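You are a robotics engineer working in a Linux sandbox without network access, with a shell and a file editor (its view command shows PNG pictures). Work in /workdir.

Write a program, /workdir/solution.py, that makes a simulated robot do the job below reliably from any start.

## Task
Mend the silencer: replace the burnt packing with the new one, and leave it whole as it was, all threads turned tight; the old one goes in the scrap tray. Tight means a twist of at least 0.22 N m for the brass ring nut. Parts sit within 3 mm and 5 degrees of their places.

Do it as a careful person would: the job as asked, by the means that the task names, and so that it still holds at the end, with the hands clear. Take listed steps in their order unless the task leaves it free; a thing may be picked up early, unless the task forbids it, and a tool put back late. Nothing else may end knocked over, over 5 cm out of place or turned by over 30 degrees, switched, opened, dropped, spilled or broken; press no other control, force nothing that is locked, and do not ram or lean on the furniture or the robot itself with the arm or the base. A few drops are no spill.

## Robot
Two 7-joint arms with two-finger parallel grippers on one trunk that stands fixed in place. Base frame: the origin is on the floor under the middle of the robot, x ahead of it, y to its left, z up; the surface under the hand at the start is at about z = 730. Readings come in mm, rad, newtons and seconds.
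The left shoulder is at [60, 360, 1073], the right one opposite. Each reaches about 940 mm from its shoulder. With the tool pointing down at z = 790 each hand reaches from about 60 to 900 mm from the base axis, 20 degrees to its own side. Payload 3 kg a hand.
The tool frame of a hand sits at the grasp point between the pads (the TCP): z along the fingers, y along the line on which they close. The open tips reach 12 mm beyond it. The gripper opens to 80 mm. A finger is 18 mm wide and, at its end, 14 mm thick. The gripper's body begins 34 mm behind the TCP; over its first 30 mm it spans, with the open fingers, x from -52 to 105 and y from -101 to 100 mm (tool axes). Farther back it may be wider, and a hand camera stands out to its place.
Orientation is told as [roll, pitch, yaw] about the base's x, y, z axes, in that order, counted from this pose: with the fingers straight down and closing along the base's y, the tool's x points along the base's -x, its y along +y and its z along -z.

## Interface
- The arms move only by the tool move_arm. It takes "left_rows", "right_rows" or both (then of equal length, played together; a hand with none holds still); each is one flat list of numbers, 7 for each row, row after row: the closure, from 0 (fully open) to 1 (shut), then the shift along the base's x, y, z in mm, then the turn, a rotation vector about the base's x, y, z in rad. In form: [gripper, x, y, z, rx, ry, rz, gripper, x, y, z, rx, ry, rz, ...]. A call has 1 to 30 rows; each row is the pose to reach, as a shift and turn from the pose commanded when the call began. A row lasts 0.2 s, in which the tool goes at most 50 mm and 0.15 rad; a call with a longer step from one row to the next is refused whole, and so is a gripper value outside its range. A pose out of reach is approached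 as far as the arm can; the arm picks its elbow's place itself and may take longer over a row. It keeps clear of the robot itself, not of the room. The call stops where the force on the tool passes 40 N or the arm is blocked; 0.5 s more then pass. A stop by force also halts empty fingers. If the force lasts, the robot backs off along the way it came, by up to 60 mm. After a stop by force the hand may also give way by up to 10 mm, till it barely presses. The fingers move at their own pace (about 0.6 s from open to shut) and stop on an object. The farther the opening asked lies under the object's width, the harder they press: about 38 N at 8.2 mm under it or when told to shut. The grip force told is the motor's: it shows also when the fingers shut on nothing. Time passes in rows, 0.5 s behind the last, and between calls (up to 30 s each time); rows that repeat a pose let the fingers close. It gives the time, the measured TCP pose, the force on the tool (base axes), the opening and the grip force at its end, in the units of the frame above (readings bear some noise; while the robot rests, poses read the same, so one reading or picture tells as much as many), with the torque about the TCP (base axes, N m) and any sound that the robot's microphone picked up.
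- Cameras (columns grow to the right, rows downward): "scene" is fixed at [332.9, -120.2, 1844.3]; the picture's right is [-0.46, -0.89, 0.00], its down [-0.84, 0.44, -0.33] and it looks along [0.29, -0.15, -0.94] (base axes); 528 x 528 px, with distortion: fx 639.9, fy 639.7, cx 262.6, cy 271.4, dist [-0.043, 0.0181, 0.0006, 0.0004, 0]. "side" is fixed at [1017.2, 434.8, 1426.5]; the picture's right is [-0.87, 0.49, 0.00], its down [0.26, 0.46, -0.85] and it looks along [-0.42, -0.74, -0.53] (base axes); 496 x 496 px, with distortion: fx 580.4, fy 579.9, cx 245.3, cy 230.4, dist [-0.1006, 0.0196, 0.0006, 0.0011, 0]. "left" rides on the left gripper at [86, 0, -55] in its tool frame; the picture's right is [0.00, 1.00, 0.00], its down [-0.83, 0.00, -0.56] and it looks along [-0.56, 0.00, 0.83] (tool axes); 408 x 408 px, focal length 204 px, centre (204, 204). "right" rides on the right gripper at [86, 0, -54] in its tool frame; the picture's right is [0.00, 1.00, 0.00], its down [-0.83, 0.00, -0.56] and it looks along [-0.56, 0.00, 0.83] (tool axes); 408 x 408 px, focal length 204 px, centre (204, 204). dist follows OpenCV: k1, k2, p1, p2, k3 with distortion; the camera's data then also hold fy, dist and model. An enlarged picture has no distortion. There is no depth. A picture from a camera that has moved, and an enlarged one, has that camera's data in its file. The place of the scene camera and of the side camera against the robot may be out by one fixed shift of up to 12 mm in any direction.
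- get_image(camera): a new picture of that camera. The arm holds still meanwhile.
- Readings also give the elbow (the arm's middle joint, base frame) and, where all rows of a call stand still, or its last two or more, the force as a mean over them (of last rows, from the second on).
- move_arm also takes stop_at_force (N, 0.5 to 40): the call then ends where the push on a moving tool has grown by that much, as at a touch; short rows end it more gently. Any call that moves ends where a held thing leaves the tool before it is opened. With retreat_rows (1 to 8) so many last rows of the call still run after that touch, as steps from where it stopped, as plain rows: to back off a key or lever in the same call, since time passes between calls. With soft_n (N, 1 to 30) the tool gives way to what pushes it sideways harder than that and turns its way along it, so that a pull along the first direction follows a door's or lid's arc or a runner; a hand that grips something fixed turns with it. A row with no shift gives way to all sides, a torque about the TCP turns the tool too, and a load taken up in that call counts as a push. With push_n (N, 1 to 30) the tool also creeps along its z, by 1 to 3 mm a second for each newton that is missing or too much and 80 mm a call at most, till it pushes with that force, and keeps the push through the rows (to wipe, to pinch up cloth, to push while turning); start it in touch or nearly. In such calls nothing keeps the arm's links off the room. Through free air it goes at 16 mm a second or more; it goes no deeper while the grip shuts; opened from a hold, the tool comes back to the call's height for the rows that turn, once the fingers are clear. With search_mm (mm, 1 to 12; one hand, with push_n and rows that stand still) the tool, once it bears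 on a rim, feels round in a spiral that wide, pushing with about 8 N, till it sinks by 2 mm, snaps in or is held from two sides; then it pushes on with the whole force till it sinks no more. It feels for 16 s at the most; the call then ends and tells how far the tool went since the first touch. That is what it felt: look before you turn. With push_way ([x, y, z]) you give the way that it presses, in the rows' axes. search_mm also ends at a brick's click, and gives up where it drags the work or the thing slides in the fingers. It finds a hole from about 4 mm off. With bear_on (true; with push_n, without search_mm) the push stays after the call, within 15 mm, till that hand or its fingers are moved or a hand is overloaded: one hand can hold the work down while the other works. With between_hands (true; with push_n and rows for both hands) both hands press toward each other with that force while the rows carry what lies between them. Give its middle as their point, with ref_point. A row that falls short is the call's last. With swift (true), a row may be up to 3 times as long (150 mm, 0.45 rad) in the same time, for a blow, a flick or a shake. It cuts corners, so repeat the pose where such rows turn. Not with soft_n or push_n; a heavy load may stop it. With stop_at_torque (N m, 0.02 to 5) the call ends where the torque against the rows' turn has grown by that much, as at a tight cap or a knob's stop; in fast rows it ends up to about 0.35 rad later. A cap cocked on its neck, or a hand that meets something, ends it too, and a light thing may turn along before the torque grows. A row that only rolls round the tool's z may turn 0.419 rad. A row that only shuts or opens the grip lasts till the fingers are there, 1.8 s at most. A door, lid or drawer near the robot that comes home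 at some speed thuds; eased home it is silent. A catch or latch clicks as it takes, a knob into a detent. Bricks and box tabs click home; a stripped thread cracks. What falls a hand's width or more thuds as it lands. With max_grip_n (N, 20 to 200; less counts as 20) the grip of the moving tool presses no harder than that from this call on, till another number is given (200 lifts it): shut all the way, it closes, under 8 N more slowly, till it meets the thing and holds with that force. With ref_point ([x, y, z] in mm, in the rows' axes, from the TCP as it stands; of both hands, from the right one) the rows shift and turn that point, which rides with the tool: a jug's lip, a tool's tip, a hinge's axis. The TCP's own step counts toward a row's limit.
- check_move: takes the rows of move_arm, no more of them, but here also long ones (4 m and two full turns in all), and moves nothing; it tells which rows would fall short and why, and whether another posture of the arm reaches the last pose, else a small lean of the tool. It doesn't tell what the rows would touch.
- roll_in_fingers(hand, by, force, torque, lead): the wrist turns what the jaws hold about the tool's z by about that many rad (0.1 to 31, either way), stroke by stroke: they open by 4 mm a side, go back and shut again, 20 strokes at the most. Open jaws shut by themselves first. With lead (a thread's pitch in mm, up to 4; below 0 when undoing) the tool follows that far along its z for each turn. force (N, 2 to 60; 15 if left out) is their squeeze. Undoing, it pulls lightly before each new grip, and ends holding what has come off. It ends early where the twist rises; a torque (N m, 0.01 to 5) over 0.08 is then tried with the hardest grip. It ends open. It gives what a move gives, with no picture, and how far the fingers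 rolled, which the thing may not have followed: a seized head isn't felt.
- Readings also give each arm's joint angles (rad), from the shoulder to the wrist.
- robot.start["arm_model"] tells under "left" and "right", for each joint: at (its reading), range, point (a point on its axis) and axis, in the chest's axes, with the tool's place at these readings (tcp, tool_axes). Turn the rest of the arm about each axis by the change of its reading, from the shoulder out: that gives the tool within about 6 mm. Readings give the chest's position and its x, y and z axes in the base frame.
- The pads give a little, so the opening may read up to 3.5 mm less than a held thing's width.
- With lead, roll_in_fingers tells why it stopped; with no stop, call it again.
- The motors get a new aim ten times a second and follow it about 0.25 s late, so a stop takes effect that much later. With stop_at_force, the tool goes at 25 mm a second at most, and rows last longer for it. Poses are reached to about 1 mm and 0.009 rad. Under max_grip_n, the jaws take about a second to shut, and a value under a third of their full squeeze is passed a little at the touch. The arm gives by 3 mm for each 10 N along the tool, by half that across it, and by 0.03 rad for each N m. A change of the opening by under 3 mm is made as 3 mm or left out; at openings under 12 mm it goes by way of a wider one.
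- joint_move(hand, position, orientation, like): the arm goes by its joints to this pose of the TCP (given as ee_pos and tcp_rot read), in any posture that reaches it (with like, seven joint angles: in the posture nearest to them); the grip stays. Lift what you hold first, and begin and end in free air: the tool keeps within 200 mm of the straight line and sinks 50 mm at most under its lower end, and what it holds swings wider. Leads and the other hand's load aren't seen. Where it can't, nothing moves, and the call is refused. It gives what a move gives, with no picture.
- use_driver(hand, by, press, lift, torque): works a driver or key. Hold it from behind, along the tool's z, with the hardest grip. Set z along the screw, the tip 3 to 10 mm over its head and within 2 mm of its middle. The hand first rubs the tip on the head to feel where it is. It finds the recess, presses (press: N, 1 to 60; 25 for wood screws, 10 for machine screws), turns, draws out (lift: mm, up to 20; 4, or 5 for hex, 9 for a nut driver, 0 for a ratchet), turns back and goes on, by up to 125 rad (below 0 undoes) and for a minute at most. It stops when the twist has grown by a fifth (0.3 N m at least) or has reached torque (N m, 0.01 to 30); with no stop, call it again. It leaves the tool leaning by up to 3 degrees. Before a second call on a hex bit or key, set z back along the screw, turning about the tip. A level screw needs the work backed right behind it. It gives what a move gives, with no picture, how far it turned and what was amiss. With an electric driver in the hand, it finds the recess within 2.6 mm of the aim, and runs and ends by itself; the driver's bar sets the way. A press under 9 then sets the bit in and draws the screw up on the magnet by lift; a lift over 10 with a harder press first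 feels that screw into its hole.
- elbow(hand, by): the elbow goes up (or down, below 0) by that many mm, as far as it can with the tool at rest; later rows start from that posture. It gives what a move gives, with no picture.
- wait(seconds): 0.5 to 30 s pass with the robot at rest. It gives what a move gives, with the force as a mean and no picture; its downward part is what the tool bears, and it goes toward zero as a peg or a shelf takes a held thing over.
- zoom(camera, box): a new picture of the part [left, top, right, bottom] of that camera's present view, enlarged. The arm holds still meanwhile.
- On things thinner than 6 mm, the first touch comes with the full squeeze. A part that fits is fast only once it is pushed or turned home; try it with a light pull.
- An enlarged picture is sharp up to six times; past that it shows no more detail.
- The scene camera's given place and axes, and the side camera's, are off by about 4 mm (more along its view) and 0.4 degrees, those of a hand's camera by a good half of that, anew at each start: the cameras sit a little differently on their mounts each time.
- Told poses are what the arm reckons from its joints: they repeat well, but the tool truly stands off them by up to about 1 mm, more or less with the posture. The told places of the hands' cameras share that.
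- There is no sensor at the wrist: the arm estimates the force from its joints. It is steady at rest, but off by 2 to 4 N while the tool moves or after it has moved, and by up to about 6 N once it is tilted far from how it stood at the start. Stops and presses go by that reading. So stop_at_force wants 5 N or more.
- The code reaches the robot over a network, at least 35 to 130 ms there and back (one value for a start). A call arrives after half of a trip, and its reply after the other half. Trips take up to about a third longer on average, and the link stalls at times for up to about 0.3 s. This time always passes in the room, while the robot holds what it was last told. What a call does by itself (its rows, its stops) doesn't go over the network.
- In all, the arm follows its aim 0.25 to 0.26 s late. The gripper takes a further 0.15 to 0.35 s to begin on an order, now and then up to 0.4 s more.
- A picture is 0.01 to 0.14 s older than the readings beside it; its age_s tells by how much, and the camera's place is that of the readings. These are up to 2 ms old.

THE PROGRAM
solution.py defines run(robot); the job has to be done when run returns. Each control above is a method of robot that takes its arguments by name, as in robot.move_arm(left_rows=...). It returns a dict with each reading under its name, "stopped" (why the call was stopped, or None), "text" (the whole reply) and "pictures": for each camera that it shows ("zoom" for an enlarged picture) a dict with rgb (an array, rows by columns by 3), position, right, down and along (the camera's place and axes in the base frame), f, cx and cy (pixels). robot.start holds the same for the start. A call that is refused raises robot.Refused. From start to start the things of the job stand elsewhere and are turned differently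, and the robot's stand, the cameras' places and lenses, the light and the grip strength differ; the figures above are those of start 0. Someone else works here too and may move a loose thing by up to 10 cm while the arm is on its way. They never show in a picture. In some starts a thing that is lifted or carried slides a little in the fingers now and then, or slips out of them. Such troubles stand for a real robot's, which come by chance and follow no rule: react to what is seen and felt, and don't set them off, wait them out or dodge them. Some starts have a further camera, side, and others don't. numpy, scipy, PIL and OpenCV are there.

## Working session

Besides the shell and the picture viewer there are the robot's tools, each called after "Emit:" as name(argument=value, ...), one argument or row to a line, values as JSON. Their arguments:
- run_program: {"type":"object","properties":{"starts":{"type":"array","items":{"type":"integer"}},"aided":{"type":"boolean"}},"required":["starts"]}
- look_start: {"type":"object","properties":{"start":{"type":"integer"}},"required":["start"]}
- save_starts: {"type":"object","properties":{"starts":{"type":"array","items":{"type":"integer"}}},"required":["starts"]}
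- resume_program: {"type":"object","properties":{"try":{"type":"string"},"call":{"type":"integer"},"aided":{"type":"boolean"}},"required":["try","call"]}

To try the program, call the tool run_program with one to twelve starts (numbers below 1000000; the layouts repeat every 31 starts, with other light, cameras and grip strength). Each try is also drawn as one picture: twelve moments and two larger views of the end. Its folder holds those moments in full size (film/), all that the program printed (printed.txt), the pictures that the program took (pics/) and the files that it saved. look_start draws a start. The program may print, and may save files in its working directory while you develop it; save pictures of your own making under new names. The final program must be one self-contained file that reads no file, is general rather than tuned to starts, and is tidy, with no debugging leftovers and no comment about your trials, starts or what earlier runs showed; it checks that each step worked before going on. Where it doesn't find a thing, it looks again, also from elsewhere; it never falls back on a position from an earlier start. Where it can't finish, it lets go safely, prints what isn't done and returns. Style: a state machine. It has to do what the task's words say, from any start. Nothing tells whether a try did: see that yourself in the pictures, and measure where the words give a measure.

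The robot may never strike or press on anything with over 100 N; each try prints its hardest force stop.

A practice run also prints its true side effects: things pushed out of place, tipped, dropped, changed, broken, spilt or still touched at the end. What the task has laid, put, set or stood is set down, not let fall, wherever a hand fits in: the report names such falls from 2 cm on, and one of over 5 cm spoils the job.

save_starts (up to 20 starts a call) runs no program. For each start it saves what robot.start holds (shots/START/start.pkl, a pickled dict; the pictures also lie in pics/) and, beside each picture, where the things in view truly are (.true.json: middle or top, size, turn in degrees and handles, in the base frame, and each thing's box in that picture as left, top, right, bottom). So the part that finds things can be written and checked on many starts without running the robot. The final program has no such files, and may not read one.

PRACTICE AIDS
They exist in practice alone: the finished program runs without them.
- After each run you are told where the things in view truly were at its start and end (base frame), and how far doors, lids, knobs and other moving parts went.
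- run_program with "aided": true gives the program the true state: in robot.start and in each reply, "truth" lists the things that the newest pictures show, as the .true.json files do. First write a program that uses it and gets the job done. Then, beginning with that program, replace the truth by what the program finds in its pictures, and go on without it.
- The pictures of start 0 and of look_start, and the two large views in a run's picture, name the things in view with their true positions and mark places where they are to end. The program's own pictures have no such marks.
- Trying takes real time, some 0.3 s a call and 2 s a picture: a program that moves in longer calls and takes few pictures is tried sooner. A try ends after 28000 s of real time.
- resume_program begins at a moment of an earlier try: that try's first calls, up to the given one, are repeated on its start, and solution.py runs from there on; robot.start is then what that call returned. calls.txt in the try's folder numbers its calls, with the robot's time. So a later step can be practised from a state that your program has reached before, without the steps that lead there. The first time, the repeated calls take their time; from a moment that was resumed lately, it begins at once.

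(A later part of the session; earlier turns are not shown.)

View /workdir/runs/033_start27/film.png

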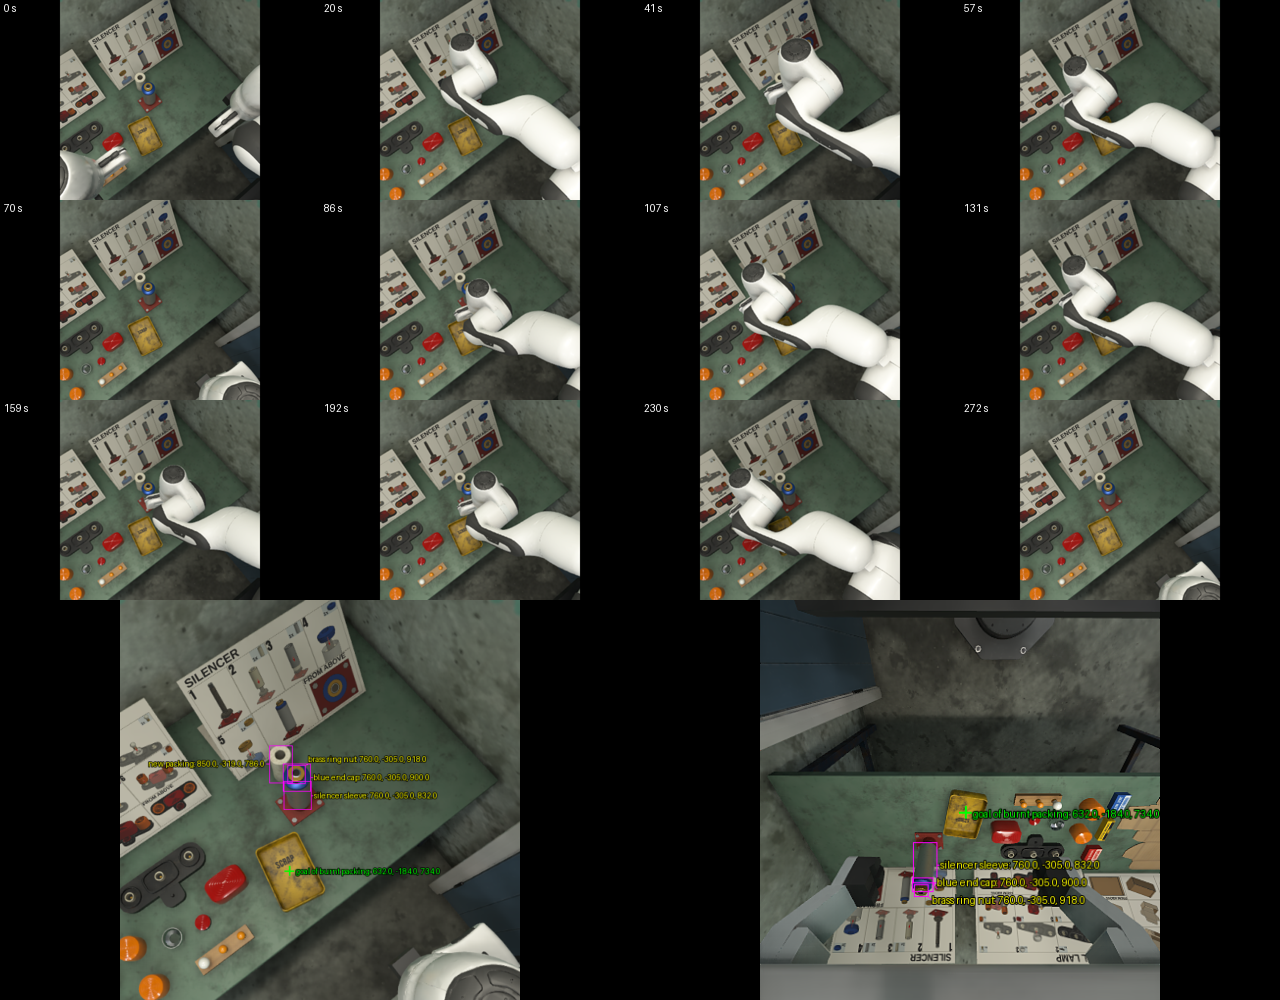

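```bash
cd /workdir; wc -l dev/src/*; cat dev/src/55_scout.py
```

```text
  218 dev/src/10_geometry.py
  272 dev/src/20_view.py
  302 dev/src/30_bench.py
  317 dev/src/40_arm.py
  222 dev/src/50_grips.py
  112 dev/src/55_scout.py
  486 dev/src/60_job.py
 1929 total


# ---------------------------------------------------------------------------------------------
# Finding and measuring the parts
# ---------------------------------------------------------------------------------------------

CLEARANCE = 20.0
OVERVIEW = 350.0  # the hand's height over the bench for a wide look
# The share of an outline that has to lie on edges: for a part that is expected, for one that is
# sought, and for one view of it to be enough.
GOOD_SUPPORT, SURE_SUPPORT, PLAIN_SUPPORT = 0.5, 0.68, 0.8


class Scout:
    """Takes the working hand about the bench and looks, with its camera and the room's."""

    def __init__(self, arm, bench, room_cameras):
        self.arm, self.bench, self.room_cameras = arm, bench, room_cameras

    def travel(self, tcp, tool):
        """Move the empty hand, high enough to pass over a part wherever one may stand, and feel
        the way down at the end."""
        arm = self.arm
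        heights = np.maximum(self.bench.heights(CLEARANCE), self.bench.level + SLEEVE.length)
        arm.move(route(arm, heights, tcp, tool, hand_points(arm.opening), CLEARANCE))
        if arm.aim[0][2] > tcp[2] + 1 and not arm.lower(tcp[2], 2 * SLOW):
            raise Setback("the hand met something on its way down")

    def hover(self, place, height, back=0.0, spin=0.0):
        """Hold the hand over a place, or that far back from it, as nearly as can be done. What
        lies beyond the bench may be a wall."""
        way = unit((place - self.arm.resting_place) * (1, 1, 0))
        asides = np.arange(0, 400, 10)
        tcps = at_height(place, self.bench.level + height) - np.outer(back + asides, way)
        tools = np.tile(tool_at(math.atan2(way[1], way[0]) + spin), (len(tcps), 1, 1))
        lifts = lift_needed(self.bench.heights(CLEARANCE), tcps, tools, hand_points(FULL_OPENING))
        lifts = np.maximum(lifts + CLEARANCE, 0)
        tcps[:, 2] += lifts
        cramp = np.maximum(150 - lookup(self.bench.from_beyond, tcps), 0)
        best = np.argmin(self.arm.rehearse(tcps, tools).strain + 0.6 * (asides + lifts) + 3 * cramp)
        self.travel(tcps[best], tools[best])

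    def tour(self, near):
        """Wide views of the bench from one place after another, beginning near a point."""
        self.hover(near, OVERVIEW, 100)
        yield self.arm.camera.look()
        self.travel(self.arm.resting_place, FINGERS_DOWN)
        for camera in self.room_cameras:
            yield camera.look()
        places = self.bench.places(150, self.bench.foot, 500)
        for place in sorted(places[lookup(self.bench.inland, places) > 60],
                            key=lambda p: flat_distance(p, near)):
            self.hover(place, OVERVIEW - 80, 40)
            yield self.arm.camera.look()

    def measure(self, part, pose, shift=3.0, tilt=0.03, axes=np.eye(3), resting=True):
        """Fit a part that should be about at a pose to an enlarged view; None if it isn't there."""
        view = self.arm.camera.look_at(part, pose, 4 + 2.5 * np.max(shift))
        posts = self.bench.posts(part)
        sights = [(view, part, 0.0, posts)]
        found = fit(sights, pose, spread(shift, tilt, axes))
        if resting and not part.ends_alike:
            turned = fit(sights, Pose(pose.centre, -pose.axis), spread(shift, tilt, axes))
            found = turned if turned.support > found.support + 0.08 else found
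        if resting and found.pose.lean < 0.08:
            found = fit(sights, Pose(found.pose.centre, np.sign(found.pose.axis[2]) * UP), spread(1.0))
        elif not resting and found.pose.axis @ pose.axis > math.cos(0.05):
            unturned = fit(sights, Pose(found.pose.centre, pose.axis), spread(1.0))
            found = unturned if unturned.support > found.support - 0.05 else found
        tint = view.tint_share(part, found.pose.centre[None], found.pose.axis[None], posts)[0]
        return found if found.support > (GOOD_SUPPORT if tint > 0.3 or not resting else 0.7) else None

    def examine(self, part, guess):
        """Go close to where a part seems to be; its pose, or None if it isn't there."""
        height = guess.centre[2] - self.bench.level + half_height(part, guess.axis) + 70
        self.hover(guess.centre, height)
        view = self.arm.camera.look()
        best = Fit(None, SURE_SUPPORT, 0, None)
        for pose in (pose for leaning in (False, True)
                     for pose in self.bench.likely_poses(view, part, guess.centre, leaning)[:3]):
            found = self.measure(part, pose, 4.0, 0.04 if pose.lean < 0.1 else 0.12)
            if found and found.count > 90 and found.support > best.support:
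                best = found
            if best.support > PLAIN_SUPPORT:
                break
        if best.pose is None or best.support > PLAIN_SUPPORT and best.pose.lean == 0:
            return best.pose
        for spin in (1.2, -1.2):  # a chance likeness doesn't hold up from other sides
            self.hover(best.pose.centre, height, spin=spin)
            if self.measure(part, best.pose, 1.5) is None:
                return None
        return best.pose

    def find(self, part, last_seen):
        """The pose of a part that may be anywhere on the bench; None if it isn't found."""
        foot = self.bench.foot
        if last_seen is not None and flat_distance(last_seen, foot) < 60:
            pose = self.examine(part, Pose(foot + TUBE_TOP * UP))
            if pose is not None:
                return pose
        examined = []
        for view in self.tour(foot if last_seen is None else last_seen):
            sights = [(view, part, 0.0, self.bench.posts(part))]
            guesses = [(fit(sights, guess, spread(3.0, 0.05)).support, guess)
                       for guess in self.bench.likely_poses(view, part)]
            for support, guess in sorted(guesses, key=lambda pair: -pair[0])[:4]:
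                if support > 0.35 and all(flat_distance(guess.centre, p) > 15 for p in examined):
                    examined.append(guess.centre)
                    pose = self.examine(part, guess)
                    if pose is not None:
                        return pose
        return None
```

```bash
cd /workdir; cat dev/src/60_job.py
```

```text
# ---------------------------------------------------------------------------------------------
# The job
# ---------------------------------------------------------------------------------------------

TIGHT = 0.38  # N m; 0.22 is the least that will do
NUT_GRIP = 194.0  # the TCP's height at which the finger tips just clear the cap
MOST_SETBACKS, MOST_BUMPS = 40, 5
MOST_TRIES = 20  # at moving any one part


class Job:
    """A state machine: each state is a method that does one step and returns the next state.

    survey -> calibrate -> map_bench -> decide, and from there until all is done
      search                                            a part's place isn't known
      reach -> grasp -> lift -> carry -> align -> set_down -> release     a part has to move
      unscrew -> lift -> ...                            the nut has to come off
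      tighten, inspect -> finish
    A Setback in any state leads to recover, and too many of them to give_up.
    """

    def __init__(self, robot):
        self.robot = robot
        self.arms = [Arm(robot, "left"), Arm(robot, "right")]
        self.room_cameras = [Camera(robot, name) for name in ("scene", "side")
                             if name in robot.start["pictures"]]
        self.bench = Bench()
        self.arm = self.scout = None
        self.views = []
        self.part = self.goal = None  # what is being moved, and to the tube, tray or bench
        self.posture = None  # in which the hand takes the part, or sets it down
        self.held = None  # the part's pose in the tool frame
        self.cramped = None  # a part for which room is being made
        self.fallen = set()  # parts that slipped, and haven't been set down by hand since
        self.last_seen = {}
        self.tries = collections.Counter()
        self.setbacks = 0
        self.tight = False

    def run(self):
        state = self.survey
        while state is not None:
            try:
                state = state()
            except (Setback, self.robot.Refused) as trouble:
                print(f"{state.__name__}: {trouble}")
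                self.setbacks += 1
                if state == self.give_up:
                    break
                hopeless = self.setbacks >= MOST_SETBACKS or any(arm.bumps >= MOST_BUMPS for arm in self.arms)
                state = self.give_up if hopeless else self.recover

    # Getting to know the bench

    def survey(self):
        """Find the silencer, and choose the arm on its side."""
        for arm in sorted(self.arms, key=lambda a: a.tcp[1] / a.shoulder[1]):  # the inner hand first
            arm.glide(arm.resting_place, FINGERS_DOWN)
        self.views = [camera.look() for camera in self.room_cameras]
        for view in itertools.chain(list(self.views), *(arm.glances() for arm in self.arms)):
            for foot in self.bench.likely_feet(view):
                self.arm, other = self.arms if foot[1] > 0 else self.arms[::-1]
                other.glide(other.resting_place, FINGERS_DOWN)
                if self.confirm_silencer(foot):
                    return self.calibrate
        print("The silencer wasn't found.")
        return self.give_up

    def silencer_in(self, views, foot):
        """The sights for fitting the whole silencer."""
        self.bench.set_foot(foot)
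        return [(view, part, SEAT[part], self.bench.posts(part))
                for view in views for part in (NUT, CAP)]

    def confirm_silencer(self, guess):
        bearing = self.arm.bearing(guess)
        reach = min(flat_distance(guess, self.arm.shoulder) - 120, 620)
        self.arm.glide(at_height(self.arm.shoulder, guess[2] + OVERVIEW) + reach * heading(bearing),
                       tool_at(bearing))
        view = self.arm.camera.look()
        near = self.arm.camera.look_at(CAP, Pose(guess + SEAT[NUT] * UP), 35)
        nuts = self.bench.places(2, guess, 45) + SEAT[NUT] * UP
        for nut in likely_poses(near, NUT, nuts, np.tile(UP, (len(nuts), 1))):
            foot = nut.centre - SEAT[NUT] * UP
            found = fit(self.silencer_in([near], foot), Pose(foot), spread(4.0))
            if found.support > SURE_SUPPORT:
                self.bench.set_foot(found.pose.centre)
                self.views.append(view)
                return True
        self.bench.level = BENCH_LEVEL
        return False

    def calibrate(self):
        """Measure the tube's place and the hand camera's mount: its height by a touch, the rest
        from views all round it."""
        arm, foot = self.arm, self.bench.foot
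        bearing = arm.bearing(foot)
        views = []
        for spin, height, back in ((1.9, 75, 0), (-1.9, 45, 0), (-0.7, 110, 50), (0, 40, 0)):
            tcp = foot + (TUBE_TOP + height) * UP - back * heading(bearing)
            arm.glide(tcp, tool_at(bearing + spin))
            views.append(arm.camera.look_at(CAP, Pose(foot + (SEAT[CAP] + 8) * UP), 14))
        mount_doubt = (2, 2, 2, 0.005, 0.005, 0.005)
        found = fit(self.silencer_in(views, foot), Pose(foot), spread(3.0, mount=mount_doubt))

        top = found.pose.centre + (TUBE_TOP + FINGER_TIP) * UP
        arm.set_jaws(0)
        arm.settle(top + 14 * UP, tool_at(bearing))
        touched = arm.slide(top[2] - 15, 6.0, SLOW / 2)
        foot = at_height(top, arm.tcp[2] - TUBE_TOP - FINGER_TIP)
        arm.rise(40)
        arm.set_jaws(FULL_OPENING)

        found = fit(self.silencer_in(views, foot), Pose(foot), spread((2, 2, 0), mount=mount_doubt), found.mount)
        if not touched or found.support < GOOD_SUPPORT:
            raise Setback("the silencer isn't quite where it seemed to be")
        self.bench.set_foot(found.pose.centre)
        arm.camera.mount = found.mount
        self.views[-1].set_mount(found.mount)
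        return self.map_bench

    def map_bench(self):
        """Correct the room's cameras by the silencer's place, chart the bench, find the tray."""
        bench = self.bench
        for camera, view in zip(self.room_cameras, self.views):
            for foot in bench.likely_feet(view):
                if flat_distance(foot, bench.foot) < 30:
                    camera.mount = camera.mount + np.append(bench.foot - foot, np.zeros(3))
                    view.set_mount(camera.mount)
                    break
        bench.chart(self.views)
        scout = Scout(self.arm, bench, self.room_cameras)
        if not any(bench.find_tray(view) for view in itertools.chain(self.views, scout.tour(bench.foot))):
            print("The scrap tray wasn't found.")
            return self.give_up
        bench.chart([])
        self.scout = scout
        return self.decide

    # Choosing what to do

    def decide(self):
        bench, stack = self.bench, self.bench.stack
        self.posture = None
        lost = [part for part in (OLD, *MENDED) if part not in bench.poses]
        strays = [part for part in MENDED if bench.over_tray(part)]
        if lost:
            self.part = lost[0]
            return self.search
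        if self.cramped is not None:
            part, self.cramped = self.cramped, None
            return self.fetch(part, BENCH)
        if stack != MENDED[:len(stack)]:
            return self.fetch(stack[-1], TRAY if stack[-1] is OLD else BENCH)
        if stack and (stack[-1] in self.fallen or not bench.seated(stack[-1])):
            return self.fetch(stack[-1], TUBE)
        if strays:
            return self.fetch(strays[0], BENCH)
        if not bench.in_tray(OLD):
            return self.fetch(OLD, TRAY)
        if stack != MENDED:
            return self.fetch(MENDED[len(stack)], TUBE)
        if not self.tight:
            return self.tighten
        return self.fetch(OLD, TRAY) if OLD in self.fallen else self.inspect

    def fetch(self, part, goal):
        """The state in which moving a part to a goal begins."""
        self.part, self.goal = part, goal
        self.tries[part] += 1
        if self.tries[part] > MOST_TRIES:
            return self.give_up
        if part is NUT and part in self.bench.stack and self.bench.poses[part].axis[2] > 0.99:
            return self.unscrew
        return self.reach

    def search(self):
        pose = self.scout.find(self.part, self.last_seen.get(self.part))
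        if pose is None:
            print(f"The {self.part.name} wasn't found.")
            return self.give_up
        self.bench.note(self.part, pose)
        self.bench.chart([self.arm.camera.look()])
        return self.decide

    def plan(self, pose, grips, source=None):
        """The posture for taking the part, which has this pose, or for setting it down if it is
        held, such that it gets to its goal or else a step nearer; None if there is none."""
        goals = [self.goal, BENCH, LYING]
        if self.part in ONE_WAY and pose.axis[2] < -0.5:
            # It is turned over by way of its side; the hand has more room for that on the tube.
            goals[1:1] = [LYING] + [OVERTURNED] * (self.goal == TUBE and not self.bench.on_tube(pose))
        for goal in dict.fromkeys(goals):
            places = self.bench.goal_poses(self.part, goal, self.arm.shoulder)
            if not places:
                continue
            target = Postures(self.arm, self.bench, self.part, grips, places, PLANNED_DROP if source else MOST_DROP)
            for posture in (ways_to_take(grips, source, target) if source else target.rehearsed(0))[:8]:
                if self.arm.reaches(posture.tcp, posture.tool, posture.rise):
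                    self.goal = goal
                    return posture
        return None

    # Moving a part

    def reach(self):
        """Bring the open hand over the part, and look whether it is still as it was."""
        arm, bench, part = self.arm, self.bench, self.part
        pose = bench.poses[part]
        grips = grips_on(part)
        for snug in (False, True):
            self.posture = self.plan(pose, grips, Postures(arm, bench, part, grips, [(pose, 0)], snug=snug))
            if self.posture is not None:
                break
        else:
            return self.make_room
        tcp, top = self.posture.tcp, pose.centre[2] + half_height(part, pose.axis)
        arm.set_jaws(opening_for(part, snug))
        self.scout.travel(at_height(tcp, max(tcp[2], top) + 45), self.posture.tool)
        self.last_seen[part] = pose.centre
        if not (part in bench.stack and bench.seated(part)):
            found = self.scout.measure(part, pose)
            bench.note(part, found and found.pose)
            if found is None or pose.differs(found.pose, 4.0, 0.06):
                return self.decide
        self.posture.tcp = tcp + bench.poses[part].centre - pose.centre
        return self.grasp

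    def make_room(self):
        """Draw a part that the fingers can't get round into the open, or else move its neighbour."""
        arm, bench, part = self.arm, self.bench, self.part
        drag = None if part in bench.stack else drag_for(arm, bench, part)
        if drag is None:
            gaps = {other: flat_distance(pose.centre, bench.poses[part].centre)
                    for other, pose in bench.poses.items() if other is not part and other not in bench.stack}
            if not gaps or min(gaps.values()) > 150:
                print(f"The hand can't get at the {part.name}.")
                return self.give_up
            self.cramped = part
            return self.fetch(min(gaps, key=gaps.get), BENCH)
        tcp, tool, shift = drag
        arm.set_jaws(0)
        self.scout.travel(tcp + shift + 20 * UP, tool)
        self.last_seen[part] = bench.poses[part].centre + shift
        bench.note(part, None)
        arm.drag(tcp, shift)
        arm.rise(50)
        arm.set_jaws(FULL_OPENING)
        return self.decide

    def grasp(self):
        arm, part = self.arm, self.part
        arm.settle(at_height(self.posture.tcp, arm.tcp[2]), self.posture.tool)
        if not arm.lower(max(self.posture.tcp[2], self.posture.floor)):
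            raise Setback(f"the hand met something on its way down to the {part.name}")
        arm.set_jaws(0)
        if not arm.holds(part):
            raise Setback(f"the fingers didn't close on the {part.name}")
        self.take(self.bench.poses[part])
        self.held = Pose(self.held.centre * (1, 0, 1), unit(self.held.axis * (1, 0, 1)))
        return self.lift

    def take(self, pose):
        """Note that the part, which is at this pose, is now in the hand."""
        self.held = pose.moved(self.arm.tool.T, -self.arm.tool.T @ self.arm.tcp)
        self.bench.note(self.part, None)

    def held_pose(self):
        return self.held.moved(self.arm.tool, self.arm.tcp)

    def check_hold(self):
        if not self.arm.holds(self.part):
            raise Setback(f"the {self.part.name} slipped out of the fingers")

    def look_at_held(self):
        """Measure how the part sits in the fingers."""
        arm = self.arm
        self.check_hold()
        for doubt in (1.0, 2.5):
            found = self.scout.measure(self.part, self.held_pose(), (3 * doubt, 0.7, 3 * doubt),
                                       (0.01, 0.05 * doubt, 0.01), arm.tool, resting=False)
            if found is not None:
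                return self.take(found.pose)
        arm.wait(0.5)
        raise Setback(f"the {self.part.name} doesn't show in the fingers")

    def laden_points(self):
        return np.vstack([hand_points(self.arm.opening), part_points(self.part, self.held)])

    def carrying_heights(self):
        return np.maximum(self.bench.heights(12), self.bench.level + TRAY_RIM)

    def above(self, tcp, tool):
        """The TCP over this one at which hand and part are clear of all below."""
        lift = lift_needed(self.carrying_heights(), tcp[None], tool[None], self.laden_points())[0]
        return tcp + max(lift + CLEARANCE, 0) * UP

    def lift(self):
        """Draw the part straight up, off the tube or the bench."""
        arm = self.arm
        stuck = arm.slide(self.above(*arm.aim)[2], 25.0, 2 * SLOW)
        self.check_hold()
        if stuck:
            raise Setback(f"the {self.part.name} is stuck")
        self.look_at_held()
        return self.carry

    def carry(self):
        arm, last, goal = self.arm, self.posture, self.goal
        self.posture = self.plan(self.held_pose(), grip_as_held(self.held))
        if last is not None and (self.posture is None or self.goal != goal):
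            self.bench.snags.append((last.tcp, last.tool))
        if self.posture is None:
            raise Setback(f"there is no way to set the {self.part.name} down as it is held")
        tcp, tool = self.posture.tcp, self.posture.tool
        arm.move(route(arm, self.carrying_heights(), self.above(tcp, tool), tool,
                       self.laden_points(), CLEARANCE), STEADY)
        return self.align

    def align(self):
        """Bring the part itself, however it has slid in the fingers, right over its place."""
        arm, bench, planned, target = self.arm, self.bench, self.held, self.posture.pose
        self.look_at_held()
        if self.held.differs(planned, 2.0, 0.04):
            return self.lift
        if self.goal == TRAY:
            centre, bottom = self.held_pose().centre, -self.part.length / 2
            post = *centre[:2], self.part.radius + 2, centre[2] + bottom, centre[2] - bottom
            bench.find_tray(arm.camera.look(), [post] + bench.posts(None))
            if bench.tray.depth_of(target.centre) < self.part.radius + 12:
                return self.carry
        pose = self.held_pose()
        tool = turn_between(pose.axis, target.axis) @ arm.tool
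        arm.settle(at_height(target.centre, pose.centre[2]) - tool @ self.held.centre, tool)
        return self.set_down

    def set_down(self):
        """Lower the part until it rests, or until the hand nears the tube's end."""
        arm, floor = self.arm, self.posture.floor
        home = arm.tcp[2] + self.posture.pose.centre[2] - self.held_pose().centre[2]
        for force in (7.0, 10.0, 14.0):
            arm.slide(max(home - 3, floor), force)
            self.check_hold()
            if arm.tcp[2] < max(home, floor) + 3.5:
                return self.release
            if self.goal in (TUBE, OVERTURNED) and force > 7:
                arm.feel_down()
        raise Setback(f"the {self.part.name} doesn't go down to its place")

    def release(self):
        """Let go, draw the hand up, and look how the part has come to rest."""
        arm, part, target = self.arm, self.part, self.posture.pose
        arm.set_jaws(opening_for(part))
        self.held = None
        self.last_seen[part] = target.centre
        self.fallen.discard(part)
        self.tight &= part is OLD
        arm.rise(50)
        found = self.scout.measure(part, target)
        if found and part is NUT and self.goal in (TUBE, OVERTURNED) and found.pose.lean < 0.07:
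            # Upside down, the nut doesn't stop at the start of the thread.
            above = found.pose.centre[2] - self.bench.seat(NUT).centre[2]
            found.pose.axis = UP if above > THREAD_LENGTH / 2 else -UP
        self.bench.note(part, found and found.pose)
        return self.straighten

    def straighten(self):
        """A slanted or turned hand swings the elbow aside, and it doesn't come back up by itself."""
        arm = self.arm
        if abs(arm.joints[4]) > 2:  # the forearm has rolled over
            arm.unwind()
        if arm.elbow_aside() > 25 or max(abs(arm.joints[[4, 6]])) > 1:
            self.scout.hover(arm.tcp, OVERVIEW - 80)
            arm.raise_elbow()
        return self.decide

    # The nut

    def turn_nut(self, way, height, squeeze, **options):
        """Set the open fingers about the nut and give it two turns, on (1) or off (-1)."""
        arm = self.arm
        tcp = self.bench.foot + height * UP
        tool = arm.wound_up(tcp, way)
        if flat_distance(arm.tcp, tcp) > 3 or arm.tcp[2] > tcp[2] + 12:
            self.scout.travel(tcp + 35 * UP, tool)
            arm.set_jaws(opening_for(NUT))
            if not arm.lower(tcp[2] + 3):
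                raise Setback("the hand met something on its way down to the nut")
        else:
            arm.glide(tcp + 4 * UP, tool)
        arm.settle(tcp, tool)
        return arm.twist(way * 4 * math.pi, squeeze, **options)

    def unscrew(self):
        arm = self.arm
        self.tight = False
        for higher, squeeze in ((0, 30), (2.5, 30), (5, 30), (0, 45), (2.5, 60), (5, 60)):
            self.turn_nut(-1, NUT_GRIP + higher, squeeze)
            if arm.holds(NUT):
                self.take(Pose(arm.tcp - (NUT_GRIP - SEAT[NUT]) * UP))
                return self.lift
        raise Setback("the nut doesn't come off")

    def tighten(self):
        """Run the nut down until the twist has twice in a row risen to TIGHT."""
        stops = 0
        for _ in range(6):
            stopped = self.turn_nut(1, NUT_GRIP + 3.5, 30, torque=TIGHT)
            stops = stops + 1 if "rose to the torque" in stopped else 0
            if stops == 2:
                break
        self.arm.set_jaws(FULL_OPENING)
        self.arm.rise(45)
        seat = self.bench.seat(NUT)
        found = self.scout.measure(NUT, seat)
        self.bench.note(NUT, found and found.pose)
        self.tight = stops == 2 and found is not None and not seat.differs(found.pose, 2.5, 0.08)
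        return self.decide if self.tight or found is None else self.fetch(NUT, BENCH)

    # The end

    def inspect(self):
        """Look once more that the burnt packing is in the tray."""
        bench = self.bench
        pose = bench.poses[OLD]
        self.scout.hover(pose.centre, OVERVIEW - 100)
        found = self.scout.measure(OLD, pose)
        bench.note(OLD, found and found.pose)
        bench.find_tray(self.arm.camera.look(), bench.posts(None))
        return self.finish if bench.in_tray(OLD) else self.decide

    def finish(self):
        self.scout.travel(self.arm.resting_place, FINGERS_DOWN)
        print("The silencer is mended, its nut is tight, and the burnt packing is in the tray.")

    def recover(self):
        """After a setback: go on with the part if it is still held, else draw back and think anew."""
        arm = self.arm
        if self.scout is None:
            if arm is not None:
                arm.move([(at_height(arm.tcp, max(arm.tcp[2], BENCH_LEVEL + OVERVIEW)), arm.tool)], STEADY)
                arm.set_jaws(FULL_OPENING)
            return self.survey
        arm.wait(1.5)
        if self.held is not None and not arm.holds(self.part):
            self.last_seen[self.part] = self.held_pose().centre
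            self.fallen.add(self.part)
            self.held = None
        elif self.posture is not None:
            self.bench.snags.append((self.posture.tcp, self.posture.tool))
        if self.held is not None:
            self.tries[self.part] += 1
            if self.tries[self.part] % 4 == 0:
                self.goal = BENCH
            return self.lift if self.tries[self.part] <= MOST_TRIES else self.give_up
        if arm.closure > 0.99 and arm.opening > 10:
            arm.set_jaws(min(arm.opening + 10, FULL_OPENING))
        arm.rise(50)
        arm.set_jaws(FULL_OPENING)
        return self.straighten

    def give_up(self):
        """Say what isn't done, set down what is held, and draw the hand back."""
        arm, bench = self.arm, self.bench
        mended = self.scout is not None and bench.stack == MENDED
        scrapped = self.scout is not None and bench.in_tray(OLD) and OLD not in self.fallen
        for done, step in ((NEW in bench.stack, "the new packing isn't in the silencer"),
                           (mended, "the silencer isn't put together with the new packing"),
                           (self.tight, "the ring nut hasn't been turned tight"),
                           (scrapped, "the burnt packing hasn't been set down in the tray")):
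            if not done:
                print(f"Not done: {step}.")
        if self.scout is None:
            return None
        if self.held is not None and arm.holds(self.part):
            arm.slide(bench.level, 10.0, 2 * SLOW)
        arm.set_jaws(FULL_OPENING)
        arm.rise(50)
        self.scout.travel(arm.resting_place, FINGERS_DOWN)
        return None


def run(robot):
    Job(robot).run()
```

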